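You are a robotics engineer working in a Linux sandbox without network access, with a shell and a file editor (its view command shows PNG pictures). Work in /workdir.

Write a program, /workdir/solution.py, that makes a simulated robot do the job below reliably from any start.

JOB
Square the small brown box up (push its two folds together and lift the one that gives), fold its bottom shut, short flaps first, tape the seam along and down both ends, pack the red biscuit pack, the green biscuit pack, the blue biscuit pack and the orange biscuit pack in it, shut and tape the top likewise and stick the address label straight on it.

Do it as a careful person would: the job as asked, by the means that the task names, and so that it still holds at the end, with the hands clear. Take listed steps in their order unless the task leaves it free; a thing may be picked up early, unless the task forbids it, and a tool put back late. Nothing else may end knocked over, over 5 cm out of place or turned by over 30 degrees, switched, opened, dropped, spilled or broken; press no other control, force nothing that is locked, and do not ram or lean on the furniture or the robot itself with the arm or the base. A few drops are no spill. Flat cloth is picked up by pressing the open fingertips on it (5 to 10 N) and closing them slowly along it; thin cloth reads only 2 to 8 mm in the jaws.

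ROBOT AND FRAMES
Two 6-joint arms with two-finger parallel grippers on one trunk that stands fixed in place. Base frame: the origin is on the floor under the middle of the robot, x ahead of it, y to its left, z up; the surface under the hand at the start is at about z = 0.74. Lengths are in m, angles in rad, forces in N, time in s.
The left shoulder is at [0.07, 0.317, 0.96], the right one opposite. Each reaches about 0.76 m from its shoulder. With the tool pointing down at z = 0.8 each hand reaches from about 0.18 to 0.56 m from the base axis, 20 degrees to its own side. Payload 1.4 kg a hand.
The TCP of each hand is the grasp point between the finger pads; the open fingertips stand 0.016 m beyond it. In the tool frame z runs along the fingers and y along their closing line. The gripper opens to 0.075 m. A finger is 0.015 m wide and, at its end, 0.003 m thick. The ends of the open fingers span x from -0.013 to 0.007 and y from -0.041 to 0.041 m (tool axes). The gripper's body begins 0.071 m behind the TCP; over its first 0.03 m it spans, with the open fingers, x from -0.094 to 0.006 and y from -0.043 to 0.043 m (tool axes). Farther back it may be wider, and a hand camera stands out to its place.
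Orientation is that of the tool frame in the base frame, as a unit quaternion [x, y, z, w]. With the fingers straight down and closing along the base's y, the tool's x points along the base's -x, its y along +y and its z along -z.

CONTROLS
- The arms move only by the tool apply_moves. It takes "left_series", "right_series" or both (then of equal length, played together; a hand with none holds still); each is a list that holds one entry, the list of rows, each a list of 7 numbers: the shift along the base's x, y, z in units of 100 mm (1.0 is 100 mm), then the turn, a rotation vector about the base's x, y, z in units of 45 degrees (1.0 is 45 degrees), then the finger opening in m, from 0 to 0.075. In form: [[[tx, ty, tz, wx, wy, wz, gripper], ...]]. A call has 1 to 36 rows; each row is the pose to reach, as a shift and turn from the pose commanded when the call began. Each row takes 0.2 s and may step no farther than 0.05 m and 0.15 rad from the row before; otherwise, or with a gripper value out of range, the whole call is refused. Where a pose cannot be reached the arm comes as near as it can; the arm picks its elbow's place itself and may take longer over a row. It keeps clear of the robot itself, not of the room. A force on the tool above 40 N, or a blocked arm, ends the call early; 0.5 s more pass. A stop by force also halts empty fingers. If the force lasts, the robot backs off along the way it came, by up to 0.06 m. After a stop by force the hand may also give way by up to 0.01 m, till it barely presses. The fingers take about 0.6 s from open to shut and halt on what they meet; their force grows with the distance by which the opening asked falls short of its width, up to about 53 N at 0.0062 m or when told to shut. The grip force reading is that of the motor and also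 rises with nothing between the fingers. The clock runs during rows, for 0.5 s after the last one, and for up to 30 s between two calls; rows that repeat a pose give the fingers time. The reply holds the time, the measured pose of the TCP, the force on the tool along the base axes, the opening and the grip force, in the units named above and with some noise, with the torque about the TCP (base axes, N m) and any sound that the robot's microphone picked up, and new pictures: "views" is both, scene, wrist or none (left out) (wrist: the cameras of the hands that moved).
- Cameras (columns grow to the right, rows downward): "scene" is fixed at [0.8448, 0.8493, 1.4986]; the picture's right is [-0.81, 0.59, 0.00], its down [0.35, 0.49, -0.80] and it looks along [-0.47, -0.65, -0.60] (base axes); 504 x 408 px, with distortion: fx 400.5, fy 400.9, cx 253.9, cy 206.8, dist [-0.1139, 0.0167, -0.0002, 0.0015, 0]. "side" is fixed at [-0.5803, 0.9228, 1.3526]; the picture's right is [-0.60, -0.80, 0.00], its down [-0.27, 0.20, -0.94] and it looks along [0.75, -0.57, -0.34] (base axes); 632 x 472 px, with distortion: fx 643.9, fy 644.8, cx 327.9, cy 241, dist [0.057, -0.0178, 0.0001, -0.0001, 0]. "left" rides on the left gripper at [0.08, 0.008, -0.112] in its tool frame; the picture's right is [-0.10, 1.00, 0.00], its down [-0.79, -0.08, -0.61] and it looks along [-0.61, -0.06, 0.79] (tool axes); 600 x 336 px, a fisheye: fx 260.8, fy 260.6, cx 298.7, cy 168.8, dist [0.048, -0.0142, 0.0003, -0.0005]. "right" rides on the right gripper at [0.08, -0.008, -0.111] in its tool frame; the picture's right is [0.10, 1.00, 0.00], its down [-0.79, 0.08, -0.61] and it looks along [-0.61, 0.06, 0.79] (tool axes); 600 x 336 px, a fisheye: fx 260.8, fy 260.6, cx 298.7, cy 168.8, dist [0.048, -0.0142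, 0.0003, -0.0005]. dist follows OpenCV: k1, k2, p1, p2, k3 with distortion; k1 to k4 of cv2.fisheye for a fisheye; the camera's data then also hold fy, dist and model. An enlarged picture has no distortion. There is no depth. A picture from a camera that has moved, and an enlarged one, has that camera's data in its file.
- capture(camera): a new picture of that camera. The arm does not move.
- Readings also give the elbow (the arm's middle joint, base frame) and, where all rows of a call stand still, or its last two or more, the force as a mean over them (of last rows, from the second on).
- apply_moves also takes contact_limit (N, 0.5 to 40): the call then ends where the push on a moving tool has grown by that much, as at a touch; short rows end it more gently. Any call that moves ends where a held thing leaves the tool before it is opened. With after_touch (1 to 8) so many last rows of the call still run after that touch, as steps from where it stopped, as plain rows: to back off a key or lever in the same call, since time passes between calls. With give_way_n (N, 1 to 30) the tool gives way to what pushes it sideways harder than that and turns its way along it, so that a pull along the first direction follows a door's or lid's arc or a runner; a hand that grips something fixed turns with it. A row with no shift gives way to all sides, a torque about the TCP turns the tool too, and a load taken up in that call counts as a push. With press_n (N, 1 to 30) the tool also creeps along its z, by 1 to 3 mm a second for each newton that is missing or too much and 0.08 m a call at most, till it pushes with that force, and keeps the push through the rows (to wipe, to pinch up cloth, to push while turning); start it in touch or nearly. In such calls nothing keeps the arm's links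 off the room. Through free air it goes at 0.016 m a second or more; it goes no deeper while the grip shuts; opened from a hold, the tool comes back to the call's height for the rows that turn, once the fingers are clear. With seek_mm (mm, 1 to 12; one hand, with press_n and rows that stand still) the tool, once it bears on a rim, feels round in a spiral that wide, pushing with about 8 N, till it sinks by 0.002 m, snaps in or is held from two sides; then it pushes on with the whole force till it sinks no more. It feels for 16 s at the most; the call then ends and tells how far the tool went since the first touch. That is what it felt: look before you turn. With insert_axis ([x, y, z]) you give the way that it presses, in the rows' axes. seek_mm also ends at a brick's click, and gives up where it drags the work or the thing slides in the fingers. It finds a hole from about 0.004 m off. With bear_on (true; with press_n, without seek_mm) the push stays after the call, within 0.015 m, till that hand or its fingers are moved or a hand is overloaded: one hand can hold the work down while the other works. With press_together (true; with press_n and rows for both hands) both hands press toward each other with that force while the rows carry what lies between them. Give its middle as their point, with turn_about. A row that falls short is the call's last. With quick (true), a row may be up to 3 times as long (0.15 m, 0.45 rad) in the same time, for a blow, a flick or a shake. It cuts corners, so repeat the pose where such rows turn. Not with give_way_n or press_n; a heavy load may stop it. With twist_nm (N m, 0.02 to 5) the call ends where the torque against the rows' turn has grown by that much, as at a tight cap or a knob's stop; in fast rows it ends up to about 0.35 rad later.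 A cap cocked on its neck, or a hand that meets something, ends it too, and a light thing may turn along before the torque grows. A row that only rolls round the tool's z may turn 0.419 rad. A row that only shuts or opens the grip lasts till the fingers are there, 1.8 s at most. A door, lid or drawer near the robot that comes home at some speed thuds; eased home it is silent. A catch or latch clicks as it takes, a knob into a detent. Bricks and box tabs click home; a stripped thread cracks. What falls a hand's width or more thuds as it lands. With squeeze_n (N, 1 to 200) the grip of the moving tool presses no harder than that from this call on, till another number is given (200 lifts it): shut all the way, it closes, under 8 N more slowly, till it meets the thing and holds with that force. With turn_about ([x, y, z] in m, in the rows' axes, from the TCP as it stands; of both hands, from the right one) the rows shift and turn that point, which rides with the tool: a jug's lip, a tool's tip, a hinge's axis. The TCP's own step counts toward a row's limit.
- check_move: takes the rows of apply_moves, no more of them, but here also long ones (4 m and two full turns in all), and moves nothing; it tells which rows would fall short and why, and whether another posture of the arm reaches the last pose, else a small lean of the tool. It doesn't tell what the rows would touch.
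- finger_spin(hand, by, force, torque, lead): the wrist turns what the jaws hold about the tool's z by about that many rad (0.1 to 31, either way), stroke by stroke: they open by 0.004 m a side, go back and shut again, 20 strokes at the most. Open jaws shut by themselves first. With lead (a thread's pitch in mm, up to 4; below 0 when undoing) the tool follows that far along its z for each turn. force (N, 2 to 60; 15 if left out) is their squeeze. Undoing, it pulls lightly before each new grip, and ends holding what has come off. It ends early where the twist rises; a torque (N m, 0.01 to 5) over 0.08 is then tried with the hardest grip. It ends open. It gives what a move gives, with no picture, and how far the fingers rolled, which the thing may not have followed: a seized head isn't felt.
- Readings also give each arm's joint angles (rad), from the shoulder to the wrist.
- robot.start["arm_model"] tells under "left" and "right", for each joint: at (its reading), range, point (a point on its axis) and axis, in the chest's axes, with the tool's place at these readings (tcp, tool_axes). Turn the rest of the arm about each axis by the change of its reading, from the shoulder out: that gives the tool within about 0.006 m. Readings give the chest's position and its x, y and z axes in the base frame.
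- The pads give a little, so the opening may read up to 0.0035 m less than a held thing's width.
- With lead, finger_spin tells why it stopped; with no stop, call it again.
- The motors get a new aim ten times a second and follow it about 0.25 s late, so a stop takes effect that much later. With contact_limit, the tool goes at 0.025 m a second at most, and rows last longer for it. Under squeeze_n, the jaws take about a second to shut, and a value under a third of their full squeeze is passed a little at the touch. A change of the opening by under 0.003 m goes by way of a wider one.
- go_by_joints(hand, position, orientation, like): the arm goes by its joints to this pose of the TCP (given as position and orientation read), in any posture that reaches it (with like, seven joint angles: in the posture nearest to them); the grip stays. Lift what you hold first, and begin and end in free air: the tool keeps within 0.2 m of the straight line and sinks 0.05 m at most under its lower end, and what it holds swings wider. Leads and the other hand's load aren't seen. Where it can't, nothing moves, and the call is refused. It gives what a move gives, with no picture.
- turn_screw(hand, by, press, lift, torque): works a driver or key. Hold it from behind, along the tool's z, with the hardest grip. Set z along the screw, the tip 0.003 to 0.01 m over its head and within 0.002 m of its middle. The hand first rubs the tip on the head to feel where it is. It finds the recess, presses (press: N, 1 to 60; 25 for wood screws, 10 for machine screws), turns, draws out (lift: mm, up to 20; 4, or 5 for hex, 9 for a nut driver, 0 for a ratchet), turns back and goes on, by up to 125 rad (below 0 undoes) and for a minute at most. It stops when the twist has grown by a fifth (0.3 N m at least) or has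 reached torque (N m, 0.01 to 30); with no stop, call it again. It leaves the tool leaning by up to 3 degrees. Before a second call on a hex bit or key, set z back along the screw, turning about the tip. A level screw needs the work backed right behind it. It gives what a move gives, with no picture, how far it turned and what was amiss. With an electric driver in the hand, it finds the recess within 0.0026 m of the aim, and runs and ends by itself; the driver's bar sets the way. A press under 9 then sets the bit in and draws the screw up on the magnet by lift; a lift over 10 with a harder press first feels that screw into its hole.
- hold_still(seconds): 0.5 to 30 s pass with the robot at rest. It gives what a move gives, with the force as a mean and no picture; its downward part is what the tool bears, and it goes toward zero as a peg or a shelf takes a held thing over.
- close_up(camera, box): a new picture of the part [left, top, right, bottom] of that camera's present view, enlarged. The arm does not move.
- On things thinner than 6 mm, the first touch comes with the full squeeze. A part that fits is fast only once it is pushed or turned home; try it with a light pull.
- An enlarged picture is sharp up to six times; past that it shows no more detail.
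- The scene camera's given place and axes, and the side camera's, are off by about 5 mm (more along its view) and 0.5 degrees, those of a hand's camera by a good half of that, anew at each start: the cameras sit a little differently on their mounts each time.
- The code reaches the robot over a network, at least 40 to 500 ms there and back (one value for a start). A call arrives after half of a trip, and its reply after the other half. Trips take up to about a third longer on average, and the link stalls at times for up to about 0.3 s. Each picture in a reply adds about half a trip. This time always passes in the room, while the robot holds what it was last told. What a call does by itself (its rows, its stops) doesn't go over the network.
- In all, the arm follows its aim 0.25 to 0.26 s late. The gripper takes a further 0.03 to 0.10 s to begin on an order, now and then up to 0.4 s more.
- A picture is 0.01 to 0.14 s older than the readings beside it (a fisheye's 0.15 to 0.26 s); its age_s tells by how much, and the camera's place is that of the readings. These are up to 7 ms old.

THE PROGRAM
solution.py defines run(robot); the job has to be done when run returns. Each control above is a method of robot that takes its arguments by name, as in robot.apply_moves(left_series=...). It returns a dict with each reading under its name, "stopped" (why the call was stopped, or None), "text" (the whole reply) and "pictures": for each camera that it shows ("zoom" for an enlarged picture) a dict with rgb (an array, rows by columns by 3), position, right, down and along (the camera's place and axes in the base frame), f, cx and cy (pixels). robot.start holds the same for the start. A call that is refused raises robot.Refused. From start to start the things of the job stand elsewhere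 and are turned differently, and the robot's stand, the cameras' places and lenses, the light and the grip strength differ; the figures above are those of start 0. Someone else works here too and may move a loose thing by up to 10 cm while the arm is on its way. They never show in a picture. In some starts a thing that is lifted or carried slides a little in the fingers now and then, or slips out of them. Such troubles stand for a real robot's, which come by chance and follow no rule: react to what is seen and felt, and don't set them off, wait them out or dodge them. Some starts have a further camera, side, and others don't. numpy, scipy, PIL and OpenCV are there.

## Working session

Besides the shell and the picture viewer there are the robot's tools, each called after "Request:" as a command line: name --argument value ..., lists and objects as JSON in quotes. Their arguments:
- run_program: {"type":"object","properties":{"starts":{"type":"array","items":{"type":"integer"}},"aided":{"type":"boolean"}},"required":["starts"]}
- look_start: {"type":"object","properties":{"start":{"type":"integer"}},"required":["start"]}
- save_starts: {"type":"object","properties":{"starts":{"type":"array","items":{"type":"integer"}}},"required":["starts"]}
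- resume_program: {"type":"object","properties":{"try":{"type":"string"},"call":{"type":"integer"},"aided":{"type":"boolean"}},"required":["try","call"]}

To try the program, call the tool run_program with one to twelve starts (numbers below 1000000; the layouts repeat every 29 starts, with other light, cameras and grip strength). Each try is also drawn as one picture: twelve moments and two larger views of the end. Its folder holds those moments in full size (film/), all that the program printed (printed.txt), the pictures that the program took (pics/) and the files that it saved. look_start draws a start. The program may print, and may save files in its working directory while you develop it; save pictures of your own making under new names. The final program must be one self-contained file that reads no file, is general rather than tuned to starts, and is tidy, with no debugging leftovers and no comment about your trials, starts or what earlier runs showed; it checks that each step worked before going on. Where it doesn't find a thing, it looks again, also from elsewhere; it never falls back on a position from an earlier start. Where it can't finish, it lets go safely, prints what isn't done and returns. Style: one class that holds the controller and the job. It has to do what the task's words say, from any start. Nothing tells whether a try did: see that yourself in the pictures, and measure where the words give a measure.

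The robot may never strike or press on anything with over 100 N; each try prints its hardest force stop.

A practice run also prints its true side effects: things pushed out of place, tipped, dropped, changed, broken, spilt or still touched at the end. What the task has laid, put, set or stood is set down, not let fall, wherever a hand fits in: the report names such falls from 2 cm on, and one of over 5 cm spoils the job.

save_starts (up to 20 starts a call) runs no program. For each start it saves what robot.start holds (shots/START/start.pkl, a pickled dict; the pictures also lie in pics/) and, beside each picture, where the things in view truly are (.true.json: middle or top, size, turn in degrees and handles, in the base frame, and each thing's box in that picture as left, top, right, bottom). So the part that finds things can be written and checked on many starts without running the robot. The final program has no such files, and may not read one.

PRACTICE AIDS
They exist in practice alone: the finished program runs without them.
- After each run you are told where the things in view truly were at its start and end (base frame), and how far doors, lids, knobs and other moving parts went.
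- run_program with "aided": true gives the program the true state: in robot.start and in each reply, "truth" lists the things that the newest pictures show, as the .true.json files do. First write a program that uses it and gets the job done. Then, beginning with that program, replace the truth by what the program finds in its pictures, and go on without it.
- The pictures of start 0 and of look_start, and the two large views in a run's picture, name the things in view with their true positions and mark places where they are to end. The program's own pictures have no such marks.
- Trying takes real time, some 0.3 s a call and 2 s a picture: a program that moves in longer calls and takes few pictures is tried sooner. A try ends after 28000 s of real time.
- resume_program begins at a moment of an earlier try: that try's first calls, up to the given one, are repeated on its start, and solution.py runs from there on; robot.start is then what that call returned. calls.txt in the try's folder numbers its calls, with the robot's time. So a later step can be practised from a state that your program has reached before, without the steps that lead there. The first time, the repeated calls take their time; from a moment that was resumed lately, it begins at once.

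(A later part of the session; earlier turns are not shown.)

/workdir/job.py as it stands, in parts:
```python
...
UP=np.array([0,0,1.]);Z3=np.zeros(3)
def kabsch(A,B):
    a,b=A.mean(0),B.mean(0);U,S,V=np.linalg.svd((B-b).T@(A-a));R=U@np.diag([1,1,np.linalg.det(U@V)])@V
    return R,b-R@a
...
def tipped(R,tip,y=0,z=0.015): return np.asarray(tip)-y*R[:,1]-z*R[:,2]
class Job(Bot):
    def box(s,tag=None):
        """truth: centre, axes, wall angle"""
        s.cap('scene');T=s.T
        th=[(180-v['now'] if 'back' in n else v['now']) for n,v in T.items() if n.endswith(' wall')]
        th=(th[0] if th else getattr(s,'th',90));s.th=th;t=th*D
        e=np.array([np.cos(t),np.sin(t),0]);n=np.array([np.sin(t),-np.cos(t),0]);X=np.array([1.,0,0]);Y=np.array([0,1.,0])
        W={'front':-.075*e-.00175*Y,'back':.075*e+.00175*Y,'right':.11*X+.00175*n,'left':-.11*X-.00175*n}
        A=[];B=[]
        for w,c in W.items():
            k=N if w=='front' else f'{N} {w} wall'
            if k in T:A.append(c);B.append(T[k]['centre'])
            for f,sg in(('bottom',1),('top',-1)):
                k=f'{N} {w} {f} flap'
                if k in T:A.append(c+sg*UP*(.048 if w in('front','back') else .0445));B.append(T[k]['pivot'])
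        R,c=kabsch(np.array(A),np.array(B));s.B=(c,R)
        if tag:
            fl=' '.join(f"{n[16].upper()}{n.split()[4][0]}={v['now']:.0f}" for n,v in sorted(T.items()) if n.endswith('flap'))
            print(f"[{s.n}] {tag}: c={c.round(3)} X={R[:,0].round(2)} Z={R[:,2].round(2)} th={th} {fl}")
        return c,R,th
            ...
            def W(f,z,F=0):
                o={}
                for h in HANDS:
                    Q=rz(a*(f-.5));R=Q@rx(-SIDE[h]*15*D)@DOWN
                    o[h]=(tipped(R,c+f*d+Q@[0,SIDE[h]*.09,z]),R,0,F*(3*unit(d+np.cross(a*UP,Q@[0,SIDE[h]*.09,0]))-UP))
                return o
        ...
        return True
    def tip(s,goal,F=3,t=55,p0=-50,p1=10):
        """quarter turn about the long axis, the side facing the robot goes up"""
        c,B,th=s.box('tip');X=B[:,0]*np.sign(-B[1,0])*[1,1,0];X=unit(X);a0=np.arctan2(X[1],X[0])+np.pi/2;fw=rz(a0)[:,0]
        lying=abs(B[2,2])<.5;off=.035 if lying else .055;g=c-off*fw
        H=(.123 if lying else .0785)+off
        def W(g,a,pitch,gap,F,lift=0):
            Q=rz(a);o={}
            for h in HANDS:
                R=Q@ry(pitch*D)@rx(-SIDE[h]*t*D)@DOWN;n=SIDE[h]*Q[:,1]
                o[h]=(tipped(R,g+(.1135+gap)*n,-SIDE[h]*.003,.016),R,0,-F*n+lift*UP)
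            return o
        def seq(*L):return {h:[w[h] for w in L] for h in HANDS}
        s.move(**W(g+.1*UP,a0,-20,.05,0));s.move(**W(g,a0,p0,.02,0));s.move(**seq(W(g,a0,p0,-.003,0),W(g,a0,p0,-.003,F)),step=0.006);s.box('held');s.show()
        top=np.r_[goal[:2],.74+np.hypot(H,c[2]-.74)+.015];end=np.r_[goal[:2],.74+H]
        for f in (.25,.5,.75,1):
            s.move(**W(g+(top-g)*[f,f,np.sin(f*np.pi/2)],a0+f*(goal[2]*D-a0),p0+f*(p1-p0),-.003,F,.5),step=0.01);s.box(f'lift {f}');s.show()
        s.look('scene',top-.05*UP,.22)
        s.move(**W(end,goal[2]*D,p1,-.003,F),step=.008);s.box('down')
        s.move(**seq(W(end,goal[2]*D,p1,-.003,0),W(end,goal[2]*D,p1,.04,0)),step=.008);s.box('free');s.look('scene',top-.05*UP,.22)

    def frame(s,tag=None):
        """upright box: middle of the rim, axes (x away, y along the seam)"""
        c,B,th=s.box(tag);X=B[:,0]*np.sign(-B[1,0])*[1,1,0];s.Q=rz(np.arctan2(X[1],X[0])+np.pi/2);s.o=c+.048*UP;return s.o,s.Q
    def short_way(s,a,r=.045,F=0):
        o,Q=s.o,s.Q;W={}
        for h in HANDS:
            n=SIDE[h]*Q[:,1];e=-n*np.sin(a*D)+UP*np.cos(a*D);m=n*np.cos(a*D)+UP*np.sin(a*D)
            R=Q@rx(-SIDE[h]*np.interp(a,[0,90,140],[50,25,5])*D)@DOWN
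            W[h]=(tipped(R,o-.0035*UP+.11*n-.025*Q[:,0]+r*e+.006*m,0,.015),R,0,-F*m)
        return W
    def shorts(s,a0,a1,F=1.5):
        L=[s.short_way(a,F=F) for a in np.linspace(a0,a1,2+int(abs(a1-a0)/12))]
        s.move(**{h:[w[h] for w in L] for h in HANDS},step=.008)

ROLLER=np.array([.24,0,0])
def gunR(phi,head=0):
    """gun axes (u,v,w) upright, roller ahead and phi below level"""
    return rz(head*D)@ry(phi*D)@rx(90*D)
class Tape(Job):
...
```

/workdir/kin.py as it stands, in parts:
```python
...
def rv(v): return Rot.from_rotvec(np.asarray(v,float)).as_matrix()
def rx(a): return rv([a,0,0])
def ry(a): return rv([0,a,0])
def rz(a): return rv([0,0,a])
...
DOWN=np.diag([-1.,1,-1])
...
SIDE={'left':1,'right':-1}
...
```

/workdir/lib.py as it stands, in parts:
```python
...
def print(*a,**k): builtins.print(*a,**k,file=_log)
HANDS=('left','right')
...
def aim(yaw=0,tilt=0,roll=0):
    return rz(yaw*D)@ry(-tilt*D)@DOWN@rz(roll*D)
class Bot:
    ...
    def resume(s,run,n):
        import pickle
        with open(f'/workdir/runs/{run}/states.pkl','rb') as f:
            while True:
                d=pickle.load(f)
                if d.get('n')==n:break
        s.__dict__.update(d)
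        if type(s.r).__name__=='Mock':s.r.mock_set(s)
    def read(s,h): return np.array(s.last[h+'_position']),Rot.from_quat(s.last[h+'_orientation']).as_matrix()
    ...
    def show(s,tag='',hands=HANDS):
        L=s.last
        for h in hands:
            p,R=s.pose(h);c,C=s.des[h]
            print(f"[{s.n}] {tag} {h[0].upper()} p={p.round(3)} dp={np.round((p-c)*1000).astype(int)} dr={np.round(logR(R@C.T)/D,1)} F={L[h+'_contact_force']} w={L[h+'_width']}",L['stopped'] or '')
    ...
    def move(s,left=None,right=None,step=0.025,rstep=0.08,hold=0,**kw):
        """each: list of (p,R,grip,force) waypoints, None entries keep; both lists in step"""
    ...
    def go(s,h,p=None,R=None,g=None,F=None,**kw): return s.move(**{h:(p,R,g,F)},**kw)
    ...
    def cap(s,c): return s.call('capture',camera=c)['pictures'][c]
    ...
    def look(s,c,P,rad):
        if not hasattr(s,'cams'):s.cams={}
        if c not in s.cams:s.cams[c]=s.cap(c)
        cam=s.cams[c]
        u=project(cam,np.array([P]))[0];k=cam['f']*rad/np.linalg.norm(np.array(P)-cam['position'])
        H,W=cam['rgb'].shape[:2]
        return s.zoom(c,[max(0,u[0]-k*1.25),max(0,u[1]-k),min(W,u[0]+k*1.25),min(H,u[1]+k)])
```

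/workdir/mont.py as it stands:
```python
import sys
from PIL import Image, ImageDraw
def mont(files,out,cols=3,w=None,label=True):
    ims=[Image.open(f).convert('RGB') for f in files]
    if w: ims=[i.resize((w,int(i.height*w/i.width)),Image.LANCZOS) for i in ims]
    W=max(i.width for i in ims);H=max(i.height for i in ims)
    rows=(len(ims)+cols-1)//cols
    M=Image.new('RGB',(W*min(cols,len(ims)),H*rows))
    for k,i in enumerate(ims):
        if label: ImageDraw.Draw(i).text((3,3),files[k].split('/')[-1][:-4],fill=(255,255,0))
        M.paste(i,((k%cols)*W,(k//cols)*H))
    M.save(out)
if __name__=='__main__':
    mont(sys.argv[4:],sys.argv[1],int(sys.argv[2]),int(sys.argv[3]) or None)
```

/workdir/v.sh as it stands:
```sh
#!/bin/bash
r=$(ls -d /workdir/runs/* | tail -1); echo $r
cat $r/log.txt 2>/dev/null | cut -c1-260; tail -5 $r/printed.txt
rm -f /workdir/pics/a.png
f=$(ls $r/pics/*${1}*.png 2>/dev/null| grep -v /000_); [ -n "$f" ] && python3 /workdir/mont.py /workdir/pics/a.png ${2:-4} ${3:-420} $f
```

View /workdir/pics/a.png

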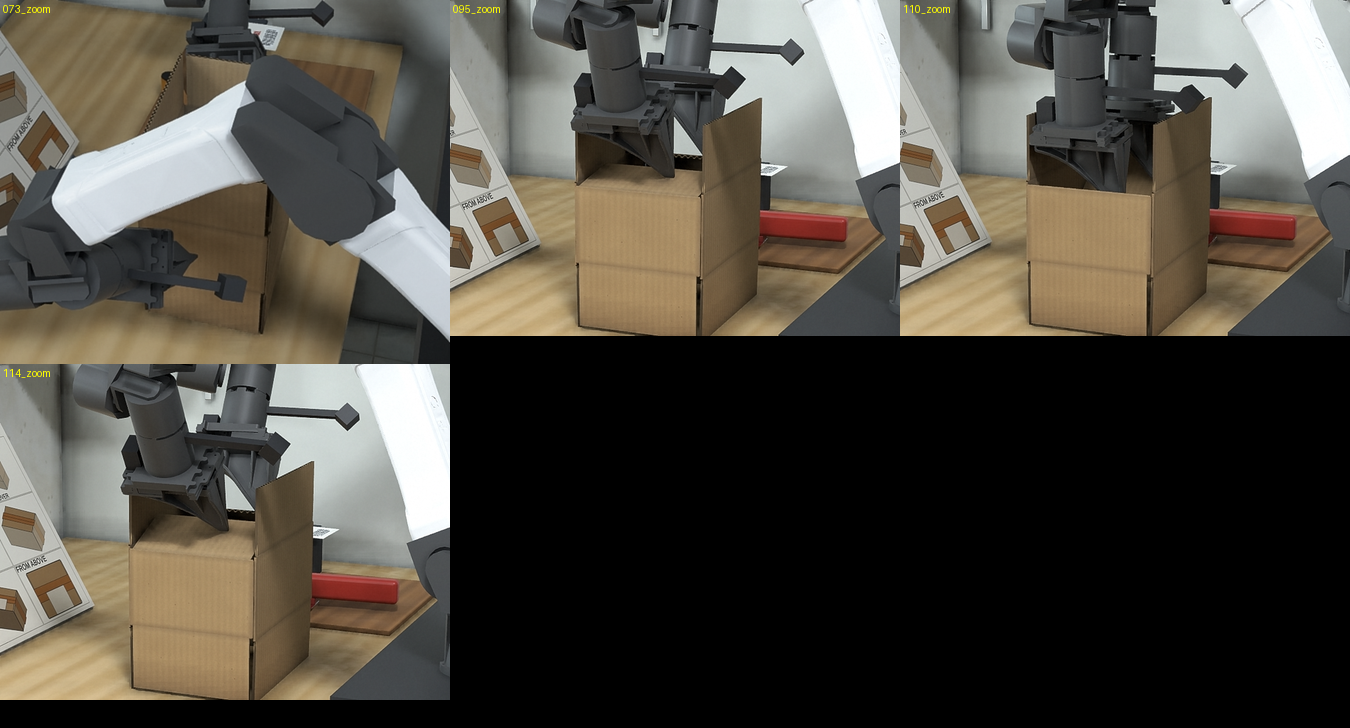

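```bash
cd /workdir
cat > reach.py <<'E'
import sys,os;os.chdir('/tmp');sys.path.insert(0,'/workdir')
from job import *
import builtins;pr=builtins.print
def rng(h,G,p,hd):
    ok=[]
    for phi in range(10,135,5):
        R=gunR(phi,hd);q,m=ik(h,p+R@(G[0]-ROLLER),R@G[1])
        if m>.1:ok.append(phi)
    return f'{ok[0]:3d}-{ok[-1]:3d}' if ok else '   -   '
for top in(.9155,.8435):
  pr('top',top)
  for name,G,hds in(('norm25',(np.array([.045,0,0]),aim(0,25)),(10,25,40)),('norm0',(np.array([.05,0,0]),aim(0,0)),(10,25,40)),('rev0',(np.array([.05,0,0]),aim(180,0)),(-90,-60,-30,0)),('rev-20',(np.array([.05,0,0]),ry(-20*D)@aim(180,0)),(-90,-60,-30,0))):
    for hd in hds:
      for c in((.38,0),(.46,0),(.54,0)):
        e=rz(hd*D)[:,0];o=np.r_[c,top]
        pr(name,hd,c,' | '.join(rng('right',G,o+a*e+z*UP,hd) for a,z in((.126,-.05),(.115,.012),(0,.012),(-.115,.012),(-.126,-.05))))
E
python3 reach.py
```

```text
top 0.9155
norm25 10 (0.38, 0)  15- 90 |  10- 85 |  25- 50 |    -    |    -   
norm25 10 (0.46, 0)  10- 75 |  10- 70 |  10- 90 |  30-105 |  45-115
norm25 10 (0.54, 0)  10- 60 |  10- 55 |  10- 75 |  15- 95 |  25-100
norm25 25 (0.38, 0)  10- 75 |  10- 70 |  15- 80 |  20- 80 |  35- 95
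norm25 25 (0.46, 0)  10- 60 |  10- 55 |  10- 65 |  20- 65 |  20- 80
norm25 25 (0.54, 0)  10- 40 |  10- 40 |  10- 55 |  20- 55 |  20- 70
norm25 40 (0.38, 0)  20- 50 |  20- 45 |    -    |    -    |  10- 10
norm25 40 (0.46, 0)  20- 30 |  20- 20 |    -    |    -    |    -   
norm25 40 (0.54, 0)    -    |    -    |    -    |    -    |    -   
norm0 10 (0.38, 0)    -    |  10- 20 |    -    |    -    |    -   
norm0 10 (0.46, 0)  10- 20 |  10- 20 |  15- 20 |    -    |    -   
norm0 10 (0.54, 0)    -    |    -    |    -    |  20- 20 |    -   
norm0 25 (0.38, 0)    -    |    -    |    -    |    -    |  10- 10
norm0 25 (0.46, 0)    -    |    -    |    -    |    -    |    -   
norm0 25 (0.54, 0)    -    |    -    |    -    |    -    |    -   
norm0 40 (0.38, 0)    -    |    -    |    -    |    -    |    -   
norm0 40 (0.46, 0)    -    |    -    |    -    |    -    |    -   
norm0 40 (0.54, 0)    -    |    -    |    -    |    -    |    -   
rev0 -90 (0.38, 0)  10-125 |  10-130 |  10-130 |  55-130 |  55-130
rev0 -90 (0.46, 0)  10-130 |  10-130 |  10-130 |  65-130 |  65-130
rev0 -90 (0.54, 0)  10-130 |  10-130 |  30-130 |  80-130 |  75-130
rev0 -60 (0.38, 0)  25-130 |  10-130 |  10-130 |  10-130 |  10-130
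rev0 -60 (0.46, 0)  15-130 |  10-130 |  10-130 |  10-130 |  10-130
rev0 -60 (0.54, 0)  10-130 |  10-130 |  10-130 |  10-130 |  10-130
rev0 -30 (0.38, 0)  30-130 |  15-130 |  15-130 |  10-130 |  20-130
rev0 -30 (0.46, 0)  25-130 |  10-130 |  10-130 |  10-130 |  25-130
rev0 -30 (0.54, 0)  15-110 |  10-105 |  10-130 |  10-130 |  20-130
rev0 0 (0.38, 0)  30-120 |  15-120 |  30-130 |  40-130 |  55-130
rev0 0 (0.46, 0)  20- 95 |  10- 95 |  15-130 |  35-130 |  50-130
rev0 0 (0.54, 0)  10- 80 |  10- 75 |  15-105 |  20-130 |  35-130
rev-20 -90 (0.38, 0)  25-130 |  25-130 |  60-130 |  90-130 |  80-130
rev-20 -90 (0.46, 0)  10-130 |  10-130 |  65-130 |  90-130 |  85-130
rev-20 -90 (0.54, 0)  10-130 |  10-130 |  80-130 | 100-130 |  95-130
rev-20 -60 (0.38, 0)  10-130 |  10-130 |  10-130 |  10-130 |  10-130
rev-20 -60 (0.46, 0)  10-130 |  10-130 |  10-130 |  10-130 |  10-130
rev-20 -60 (0.54, 0)  10-130 |  10-130 |  10-130 |  10-130 |  20-130
rev-20 -30 (0.38, 0)  20-130 |  10-130 |  10-130 |  10-130 |  10-130
rev-20 -30 (0.46, 0)  15-110 |  10-105 |  10-130 |  10-130 |  10-130
rev-20 -30 (0.54, 0)  10- 90 |  10- 80 |  10-105 |  10-130 |  10-130
rev-20 0 (0.38, 0)  20- 95 |  10- 90 |  25-115 |  20-130 |  35-130
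rev-20 0 (0.46, 0)  15- 80 |  10- 75 |  15- 95 |  25-125 |  35-130
rev-20 0 (0.54, 0)  10- 65 |  10- 65 |  10- 80 |  20-100 |  30-115
top 0.8435
norm25 10 (0.38, 0)  25- 95 |  20- 90 |  35-110 |    -    |    -   
norm25 10 (0.46, 0)  15- 80 |  10- 75 |  20-100 |  45-115 |  95-125
norm25 10 (0.54, 0)  10- 60 |  10- 60 |  15- 85 |  25-100 |  35-110
norm25 25 (0.38, 0)  15- 80 |  10- 75 |  15- 90 |  35- 95 |  45-110
norm25 25 (0.46, 0)  10- 65 |  10- 60 |  10- 75 |  20- 80 |  20- 95
norm25 25 (0.54, 0)  10- 45 |  10- 45 |  10- 65 |  20- 70 |  20- 80
norm25 40 (0.38, 0)  20- 60 |  20- 55 |  10- 55 |  10- 15 |  10- 65
norm25 40 (0.46, 0)  20- 40 |  20- 35 |    -    |    -    |  15- 35
norm25 40 (0.54, 0)    -    |    -    |    -    |    -    |    -   
norm0 10 (0.38, 0)    -    |    -    |    -    |    -    |    -   
norm0 10 (0.46, 0)  15- 20 |  10- 20 |    -    |    -    |    -   
norm0 10 (0.54, 0)    -    |    -    |    -    |    -    |    -   
norm0 25 (0.38, 0)    -    |    -    |    -    |  10- 10 |  10- 35
norm0 25 (0.46, 0)    -    |    -    |    -    |    -    |    -   
norm0 25 (0.54, 0)    -    |    -    |    -    |    -    |    -   
norm0 40 (0.38, 0)    -    |    -    |    -    |    -    |    -   
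norm0 40 (0.46, 0)    -    |    -    |    -    |    -    |    -   
norm0 40 (0.54, 0)    -    |    -    |    -    |    -    |    -   
rev0 -90 (0.38, 0)  10-105 |  10-125 |  10-130 |  50-130 |  50-130
rev0 -90 (0.46, 0)  10-125 |  10-130 |  10-130 |  60-130 |  60-130
rev0 -90 (0.54, 0)  10-130 |  10-130 |  30-130 |  70-130 |  70-130
rev0 -60 (0.38, 0)  50-130 |  25-130 |  10-130 |  10-130 |  10-125
rev0 -60 (0.46, 0)  40-130 |  15-130 |  10-130 |  10-130 |  10-130
rev0 -60 (0.54, 0)  15-130 |  10-130 |  10-130 |  10-130 |  10-130
rev0 -30 (0.38, 0)  55-130 |  35-130 |  35-130 |  25-130 |  50-130
rev0 -30 (0.46, 0)  45-130 |  30-130 |  30-130 |  25-130 |  50-130
rev0 -30 (0.54, 0)  30-115 |  20-115 |  25-130 |  25-130 |  40-130
rev0 0 (0.38, 0)  45-125 |  35-125 |  40-130 |  60-130 |  75-130
rev0 0 (0.46, 0)  35-100 |  25-100 |  35-130 |  50-130 |  60-130
rev0 0 (0.54, 0)  20- 80 |  10- 80 |  30-110 |  35-130 |  55-130
rev-20 -90 (0.38, 0)  25-130 |  25-130 |  50-130 |  80-130 |  75-130
rev-20 -90 (0.46, 0)  10-130 |  10-130 |  55-130 |  85-130 |  80-130
rev-20 -90 (0.54, 0)  10-130 |  10-130 |  65-130 |  90-130 |  90-130
rev-20 -60 (0.38, 0)  10-130 |  10-130 |  10-130 |  10-130 |  10-130
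rev-20 -60 (0.46, 0)  10-130 |  10-130 |  10-130 |  10-130 |  15-130
rev-20 -60 (0.54, 0)  10-130 |  10-130 |  10-130 |  10-130 |  20-130
rev-20 -30 (0.38, 0)  30-130 |  20-130 |  15-130 |  10-130 |  10-130
rev-20 -30 (0.46, 0)  25-120 |  15-115 |  15-130 |  10-130 |  15-130
rev-20 -30 (0.54, 0)  20- 95 |  10- 90 |  10-120 |  10-130 |  15-130
rev-20 0 (0.38, 0)  30-100 |  25- 95 |  35-125 |  40-130 |  55-130
rev-20 0 (0.46, 0)  25- 85 |  20- 85 |  25-105 |  40-130 |  50-130
rev-20 0 (0.54, 0)  20- 70 |  10- 70 |  20- 90 |  30-110 |  40-120
```

```bash
cd /workdir
python3 - <<'E'
s=open('job.py').read()
b=s.index("ROLLER=")
s=s[:b].rstrip()+'''
    def long_way(s,a,r=.042,F=0,up=0):
        o,Q=s.o,s.Q;W={}
        for h in HANDS:
            n=-SIDE[h]*Q[:,0];e=-n*np.sin(a*D)+UP*np.cos(a*D);m=n*np.cos(a*D)+UP*np.sin(a*D)
            R=Q@aim(-90,35) if h=='left' else Q@rx(50*D)@DOWN
            W[h]=(tipped(R,o+.075*n+SIDE[h]*.02*Q[:,1]+r*e+(.0035+.007*np.cos(a*D))*m+up*UP,0,.016),R,0,-F*m)
        return W
    def longs(s,a0,a1,F=2.5):
        L=[s.long_way(a,F=F) for a in np.linspace(a0,a1,2+int(abs(a1-a0)/12))]
        s.move(**{h:[w[h] for w in L] for h in HANDS},step=.008)

'''+s[b:]
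open('job.py','w').write(s)
E
cat > solution.py <<'E'
import sys,os
sys.path.insert(0,'/workdir')
from job import *
def run(robot):
    s=Tape(robot,3);s.resume('029_start3',100)
    s.frame('start');s.move(**{h:(s.des[h][0]+.07*UP+SIDE[h]*.03*s.Q[:,1],s.Q@rx(-SIDE[h]*50*D)@DOWN,0,Z3) for h in HANDS})
    def st(t):s.cap('side');s.box(t);s.show()
    s.move(**s.long_way(-30,up=.06));s.move(**s.long_way(-30));st('ready')
    a=-30
    for b in (15,30,50,70,90):
        s.longs(a,b);st(f'to {b}');a=b
        s.look('side',s.o,.2)
    s.move(**s.long_way(90,F=5));st('press');s.look('side',s.o,.2)
E
python3 mock.py 3
```

```text
  !! margin right -0.143 [21. 67. 13. 72. 50. 39.] | before: [106] ready: c=[0.433 0.039 0.852] X=[-0
  !! margin right -0.065 [21. 69. 13. 70. 50. 39.] | before: [106] ready: c=[0.433 0.039 0.852] X=[-0
mock ok, time 15
```

```bash
cd /workdir; sed -i 's/else Q@rx(50\*D)@DOWN/else Q@ry(-8*D)@rx(50*D)@DOWN/' job.py; sed -i 's/-30,up=.06/-25,up=.045/; s/long_way(-30)/long_way(-25)/; s/a=-30/a=-25/' solution.py; python3 mock.py 3
```

```text
mock ok, time 14
```

Request:
resume_program --try "029_start3" --call 100 --aided true

```text
start 3: the program ran to its end; ended at 138 s after 31 calls; force stops 0; side effects: order carton back bottom is still touched; order carton front bottom is still touched; picture: runs/030_start3/film.png
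truly, at the start (base frame, m): small brown box middle [0.419, 0.136, 0.742], turned -91.0 degrees; red biscuit pack middle [0.389, 0.399, 0.767], turned 106.0 degrees; small brown box inside top [0.376, 0.136, 0.818], turned -91.0 degrees; green biscuit pack middle [0.478, 0.433, 0.767], turned 109.0 degrees; blue biscuit pack middle [0.338, 0.533, 0.767], turned 112.0 degrees; orange biscuit pack middle [0.427, 0.567, 0.767], turned 115.0 degrees; address label middle [0.5, -0.435, 0.823], turned -90.0 degrees; small brown box back bottom flap middle [0.331, -0.014, 0.751], turned to 0.0 degrees (shut 90.0, open 0.0); small brown box front bottom flap middle [0.332, 0.136, 0.742], turned to 0.1 degrees (shut 90.0, open 0.0); small brown box left bottom flap middle [0.336, 0.171, 0.748], turned to 0.0 degrees (shut 90.0, open 0.0); small brown box back wall middle [0.417, -0.014, 0.751], turned to 178.0 degrees (shut 90.0, open 0.0); small brown box left wall middle [0.419, 0.171, 0.748], turned to 2.0 degrees (shut 90.0, open 0.0); small brown box back top flap middle [0.504, -0.015, 0.751], turned to 0.0 degrees (shut 90.0, open 0.0); small brown box front top flap middle [0.505, 0.135, 0.742], turned to 0.1 degrees (shut 90.0, open 0.0); small brown box left top flap middle [0.501, 0.17, 0.748], turned to 0.0 degrees (shut 90.0, open 0.0); pack board middle [0.408, 0.483, 0.744], turned 21.0 degrees
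truly, at the end (base frame, m): small brown box middle [0.403, 0.045, 0.864], turned -99.0 degrees; red biscuit pack middle [0.389, 0.399, 0.767], turned 106.0 degrees; small brown box inside top [0.48, 0.033, 0.906], turned -99.0 degrees; green biscuit pack middle [0.478, 0.433, 0.767], turned 109.0 degrees; blue biscuit pack middle [0.338, 0.533, 0.767], turned 112.0 degrees; orange biscuit pack middle [0.427, 0.567, 0.767], turned 115.0 degrees; address label middle [0.5, -0.435, 0.823], turned -90.0 degrees; small brown box front bottom flap middle [0.407, 0.044, 0.95], turned to 5.4 degrees (shut 90.0, open 0.0); small brown box back bottom flap middle [0.553, 0.024, 0.949], turned to 5.2 degrees (shut 90.0, open 0.0); small brown box right bottom flap middle [0.468, -0.041, 0.922], turned to 68.6 degrees (shut 90.0, open 0.0); small brown box left bottom flap middle [0.492, 0.11, 0.922], turned to 68.3 degrees (shut 90.0, open 0.0); small brown box back wall middle [0.556, 0.024, 0.863], turned to 89.4 degrees (shut 90.0, open 0.0); small brown box right wall middle [0.463, -0.076, 0.863], turned to 90.6 degrees (shut 90.0, open 0.0); small brown box left wall middle [0.496, 0.145, 0.864], turned to 90.6 degrees (shut 90.0, open 0.0); small brown box front top flap middle [0.401, 0.045, 0.778], turned to -3.5 degrees (shut 90.0, open 0.0); small brown box left top flap middle [0.496, 0.144, 0.781], turned to 1.2 degrees (shut 90.0, open 0.0)
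truly, parts that move: small brown box back bottom flap turns from 90 (shut) to 0 (open) degrees: 0 at the start, 0 to 5.3 on the way, 5.2 at the end; small brown box front bottom flap turns from 90 (shut) to 0 (open) degrees: 0.1 at the start, 0.1 to 6.6 on the way, 5.4 at the end; small brown box left bottom flap turns from 90 (shut) to 0 (open) degrees: 0 at the start, 0 to 126.9 on the way, 68.3 at the end; small brown box back wall turns from 90 (shut) to 0 (open) degrees: 178 at the start, 89.2 to 178 on the way, 89.4 at the end; small brown box left wall turns from 90 (shut) to 0 (open) degrees: 2 at the start, 2 to 90.8 on the way, 90.6 at the end; small brown box back top flap turns from 90 (shut) to 0 (open) degrees: 0 at the start, 0 to 8.8 on the way, 8.8 at the end; small brown box front top flap turns from 90 (shut) to 0 (open) degrees: 0.1 at the start, -3.5 to 2 on the way, -3.5 at the end; small brown box left top flap turns from 90 (shut) to 0 (open) degrees: 0 at the start, 0 to 1.3 on the way, 1.2 at the end
```

```bash
cd /workdir; ./v.sh zoom 3 450
```

```text
/workdir/runs/030_start3
[101] start: c=[0.426 0.034 0.864] X=[ 0.04 -1.   -0.  ] Z=[ 0. -0.  1.] th=87.7 Bb=0 Fb=0 Ft=1 Lb=68 Lt=1 Rb=71 Rt=0
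  !! margin right -0.106 [22. 67. 13. 71. 50. 31.]
  !! margin right -0.017 [22. 69. 13. 68. 50. 31.]
[106] ready: c=[0.444 0.035 0.873] X=[ 0.04 -1.    0.  ] Z=[0.14 0.01 0.99] th=87.4 Bb=0 Bt=1 Fb=0 Ft=1 Lb=68 Lt=1 Rb=69
[106]  L p=[0.324 0.061 0.952] dp=[ 1  1 -7] dr=[ 0.7 -0.  -0.1] F=[1.0, 0.9, 1.4] w=0.0 
[106]  R p=[0.528 0.008 0.983] dp=[ 0  3 27] dr=[ 4.   0.1 -0.4] F=[9.9, 2.4, 5.9] w=0.0 
[109] to 15: c=[0.442 0.036 0.868] X=[-0.02 -1.    0.  ] Z=[ 0.05 -0.    1.  ] th=88.6 Bb=2 Bt=2 Fb=2 Ft=1 Lb=68 Rb=69
[109]  L p=[0.358 0.058 0.971] dp=[ 7 -2  2] dr=[-0.8 -1.5 -0.3] F=[-6.7, 2.3, -2.6] w=0.0 
[109]  R p=[0.496 0.009 0.99 ] dp=[-4  4 24] dr=[3.6 0.3 0.6] F=[11.1, 1.7, 6.5] w=0.0 
[114] to 30: c=[0.448 0.035 0.866] X=[-0.04 -1.    0.  ] Z=[ 0.03 -0.    1.  ] th=88.9 Bb=3 Bt=4 Fb=4 Ft=1 Lb=68 Rb=69
[114]  L p=[0.364 0.06  0.966] dp=[ 2 -1  0] dr=[-0.  -0.4 -0.4] F=[-8.9, 1.6, -1.4] w=0.0 
[114]  R p=[0.488 0.009 0.985] dp=[ 0  4 22] dr=[ 3.3 -0.5  0.7] F=[10.1, 2.1, 7.1] w=0.0 
[118] to 50: c=[0.46  0.033 0.864] X=[-0.08 -1.    0.  ] Z=[ 0. -0.  1.] th=89.8 Bb=4 Bt=3 Fb=7 Ft=0 Lb=68 Rb=69
[118]  L p=[0.377 0.061 0.959] dp=[ 0 -1  0] dr=[-0.3 -0.3 -0.5] F=[-9.2, 2.1, 1.4] w=0.0 
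[118]  R p=[0.48  0.009 0.976] dp=[ 6  5 21] dr=[ 2.7 -3.   0.5] F=[9.3, 1.9, 6.9] w=0.0 
[122] to 70: c=[0.472 0.035 0.864] X=[-0.14 -0.99 -0.  ] Z=[-0. -0.  1.] th=90.8 Bb=5 Bt=4 Fb=5 Ft=-0 Lb=68 Rb=69
[122]  L p=[0.384 0.063 0.943] dp=[-3  1 -2] dr=[ 0.3  0.7 -0.4] F=[-4.6, 0.0, 3.3] w=0.0 
[122]  R p=[0.477 0.009 0.968] dp=[14  5 26] dr=[ 2.7 -6.2  0.2] F=[7.4, 1.1, 8.5] w=0.0 
[126] to 90: c=[0.478 0.035 0.864] X=[-0.15 -0.99  0.  ] Z=[ 0. -0.  1.] th=90.6 Bb=5 Bt=8 Fb=5 Ft=-2 Lb=68 Rb=69
[126]  L p=[0.387 0.064 0.93 ] dp=[-5  2  2] dr=[ 0.4  0.5 -0.6] F=[-0.9, -0.1, 9.0] w=0.0 
[126]  R p=[0.483 0.01  0.964] dp=[24  7 38] dr=[ 3.  -9.7 -0.4] F=[4.9, 0.2, 12.0] w=0.0 
[130] press: c=[0.48  0.035 0.864] X=[-0.15 -0.99 -0.  ] Z=[ 0.01 -0.    1.  ] th=90.6 Bb=5 Bt=9 Fb=5 Ft=-4 Lb=68 Rb=69
[130]  L p=[0.391 0.063 0.93 ] dp=[-1  1  1] dr=[-0.  -0.4 -0.7] F=[-1.4, -0.3, 9.7] w=0.0 
[130]  R p=[0.486 0.009 0.961] dp=[27  6 35] dr=[  2.6 -10.7  -0.8] F=[3.6, 0.1, 12.8] w=0.0 
```

View /workdir/pics/a.png

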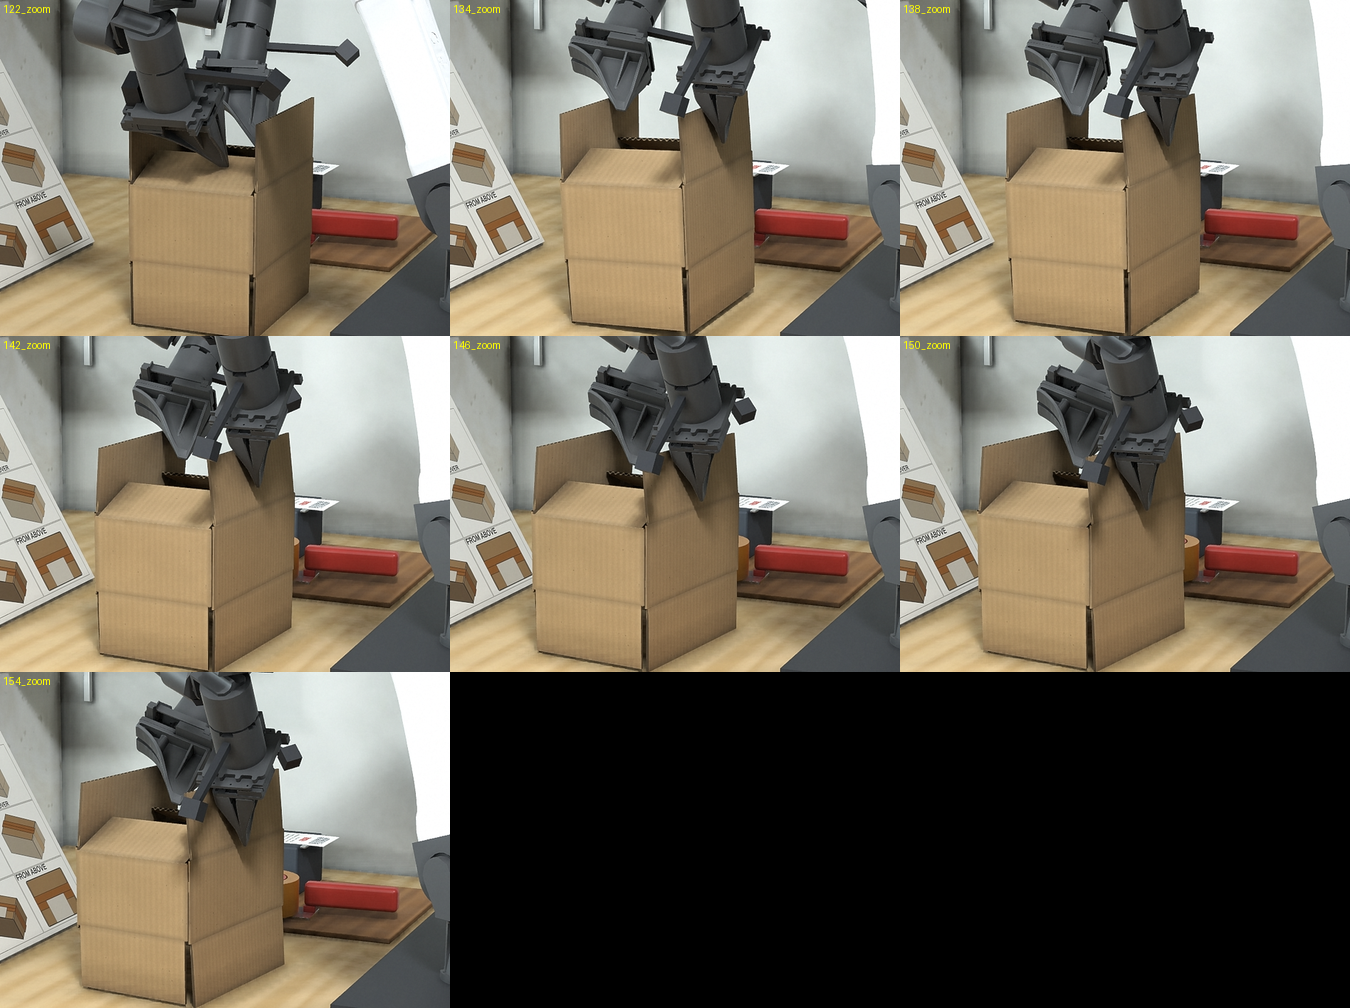

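```bash
cd /workdir
python3 - <<'E'
s=open('job.py').read()
a=s.index("    def long_way(");b=s.index("ROLLER=")
s=s[:a]+'''    def long_way(s,h,a,r=.048,F=0,up=0):
        o,Q=s.o,s.Q
        n=SIDE[h]*Q[:,0];e=-n*np.sin(a*D)+UP*np.cos(a*D);m=n*np.cos(a*D)+UP*np.sin(a*D)
        R=Q@rx(-50*D)@DOWN if h=='left' else Q@aim(25,55)
        return tipped(R,o+.075*n+SIDE[h]*.035*Q[:,1]+r*e+(.0035+.007*np.cos(a*D))*m+up*UP,0,.016),R,0,-F*m
    def long(s,h,a0,a1,F=2):
        s.move(**{h:[s.long_way(h,a,F=F) for a in np.linspace(a0,a1,2+int(abs(a1-a0)/12))]},step=.008)
    def st(s,t,see=True):
        s.cap('side');s.box(t);s.show()
        if see:s.look('side',s.o,.2)
    def shut(s):
        s.frame('shut');s.move(**s.short_way(-25));s.shorts(-25,135);s.st('short',0);s.shorts(135,60,0)
        o,Q=s.frame('sprung');X,Y=Q[:,0],Q[:,1]
        R=Q@aim(-90,-33.5);p=tipped(R,o-.025*X+.055*Y,0,.016)
        s.move(left=[(s.des['left'][0]+.06*UP+.04*Y,Q@rx(-50*D)@DOWN),s.long_way('left',-25,up=.05)],right=[(s.des['right'][0]+.07*UP,Q@rx(35*D)@DOWN),(p+.1*UP,R)])
        s.move(left=s.long_way('left',-25),right=(p-.008*UP,R,0,-2*UP),step=.01);s.st('held')
        s.long('left',-25,30);s.st('30');s.long('left',30,60);s.st('60')
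        s.go('right',p+.1*UP-.01*X,F=Z3,step=.012);s.long('left',60,92,4);s.st('92')
        o,Q=s.frame()
        s.move(right=[s.long_way('right',-25,up=.07),s.long_way('right',-25)]);s.long('right',-25,92,3);s.st('near')
        s.move(**{h:[s.long_way(h,a) for a in(70,50,30)]+[s.long_way(h,30,up=.05)] for h in HANDS},step=.01);s.st('free')

'''+s[b:]
s=s.replace("s.look('scene',top-.05*UP,.22)","pass")
open('job.py','w').write(s)
E
cat > solution.py <<'E'
import sys,os
sys.path.insert(0,'/workdir')
from job import *
def run(robot):
    s=Tape(robot,3);s.resume('027_start3',39)
    s.tip([.41,.02,35])
    if type(robot).__name__=='Mock':
        def box(tag=None):print(tag);return np.array([.41,.02,.864]),rz(-55*D),90
        s.box=box
    s.shut()
E
python3 mock.py 3
```

```text
Traceback (most recent call last):
  File "/workdir/mock.py", line 34, in <module>
    m=Mock(int(sys.argv[1]));runpy.run_path('/workdir/'+(sys.argv[2] if len(sys.argv)>2 else 'solution.py'))['run'](m)
                             ~~~~~~~~~~~~~~~~~~~~~~~~~~~~~~~~~~~~~~~~~~~~~~~~~~~~~~~~~~~~~~~~~~~~~~~~~~~~~~~~~~~~~~^^^
  File "/workdir/solution.py", line 10, in run
    s.shut()
    ~~~~~~^^
  File "/workdir/job.py", line 119, in shut
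    s.frame('shut');s.move(**s.short_way(-25));s.shorts(-25,135);s.st('short',0);s.shorts(135,60,0)
                    ~~~~~~^^^^^^^^^^^^^^^^^^^^
  File "/workdir/lib.py", line 117, in move
    s.keep();return True
    ~~~~~~^^
  File "/workdir/lib.py", line 38, in keep
    with open('states.pkl','ab') as f:pickle.dump({k:v for k,v in s.__dict__.items() if k not in('r','last','pic','cams')},f)
                                      ~~~~~~~~~~~^^^^^^^^^^^^^^^^^^^^^^^^^^^^^^^^^^^^^^^^^^^^^^^^^^^^^^^^^^^^^^^^^^^^^^^^^^^^
AttributeError: Can't get local object 'run.<locals>.box'
```

```bash
cd /workdir; python3 - <<'E'
s=open('job.py').read()
s=s.replace("R,c=kabsch(np.array(A),np.array(B));s.B=(c,R)","R,c=kabsch(np.array(A),np.array(B))\n        if type(s.r).__name__=='Mock' and hasattr(s,'fake'):c,R=s.fake\n        s.B=(c,R)")
s=s.replace("s.box('free');pass","s.fake=(end-off*UP,rz(goal[2]*D-a0)@rv(np.pi/2*rz(a0)[:,1])@B);s.box('free')")
open('job.py','w').write(s)
E
cat > solution.py <<'E'
import sys,os
sys.path.insert(0,'/workdir')
from job import *
def run(robot):
    s=Tape(robot,3);s.resume('027_start3',39)
    s.tip([.41,.02,35])
    s.shut()
E
python3 mock.py 3
```

```text
  !! margin right -0.081 [ 17.  63.  36.  93.  38. -17.] | before: [50] lift 0.75: c=[0.351 0.098 0.818] X=
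  !! margin right -0.862 [ 17.  79.  13. 123.  46. -26.] | before: [52] lift 1: c=[0.351 0.098 0.818] X=[ 0
  !! margin right -0.848 [ 17.  80.  13. 119.  46. -26.] | before: [54] down: c=[0.351 0.098 0.818] X=[ 0.0
  !! margin right -0.996 [ 12.  83.  13. 121.  50. -31.] | before: [56] free: c=[0.41  0.02  0.863] X=[ 0.5
  !! margin right -0.838 [ 14.  78.  13. 117.  50. -29.] | before: [61] short: c=[0.41  0.02  0.863] X=[ 0.
  !! margin right -0.547 [ 15.  71.  13. 116.  49. -28.] | before: [61] short: c=[0.41  0.02  0.863] X=[ 0.
  !! margin right -0.327 [ 24.  67.  13. 106.  60. -12.] | before: [63] sprung: c=[0.41  0.02  0.863] X=[ 0
  !! margin right -0.462 [ 24.  61.  13. 113.  59. -13.] | before: [67] held: c=[0.41  0.02  0.863] X=[ 0.5
  !! margin right -0.03 [35. 42. 50. 86. 61. 92.] | before: [67] held: c=[0.41  0.02  0.863] X=[ 0.5
  !! margin right -0.035 [35. 42. 50. 89. 61. 92.] | before: [81] 92: c=[0.41  0.02  0.863] X=[ 0.57 
  !! margin right -0.021 [35. 38. 53. 86. 63. 87.] | before: [87] near: c=[0.41  0.02  0.863] X=[ 0.5
mock ok, time 58
```

```bash
cd /workdir; python3 - <<'E'
s=open('job.py').read()
s=s.replace("R=Q@ry(pitch*D)@rx(-SIDE[h]*t*D)@DOWN","R=rz(SIDE[h]*max(SIDE[h]*a,-.05))@ry(pitch*D)@rx(-SIDE[h]*t*D)@DOWN")
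s=s.replace("p0=-50,p1=10","p0=-55,p1=0")
s=s.replace("R=Q@rx(-SIDE[h]*np.interp(a,[0,90,140],[50,25,5])*D)@DOWN","R=Q@ry(-(8 if h=='right' else 0)*D)@rx(-SIDE[h]*np.interp(a,[0,90,140],[50,25,5])*D)@DOWN")
s=s.replace("Q@rx(35*D)@DOWN),(p+.1*UP,R)","Q@ry(-12*D)@rx(35*D)@DOWN),(p+.1*UP,R)")
open('job.py','w').write(s)
E
sed -i 's/\[.41,.02,35\]/[.39,.02,15]/' solution.py; python3 mock.py 3
```

```text
  !! margin right -0.034 [ 38.  24.  77.  62.  61. 120.] | before: [67] held: c=[0.39  0.02  0.863] X=[ 0.2
  !! margin right -0.034 [ 38.  31.  96.  40.  63. 120.] | before: [67] held: c=[0.39  0.02  0.863] X=[ 0.2
  !! margin right -0.044 [ 39.  22.  78.  64.  62. 121.] | before: [81] 92: c=[0.39  0.02  0.863] X=[ 0.26 
mock ok, time 58
```

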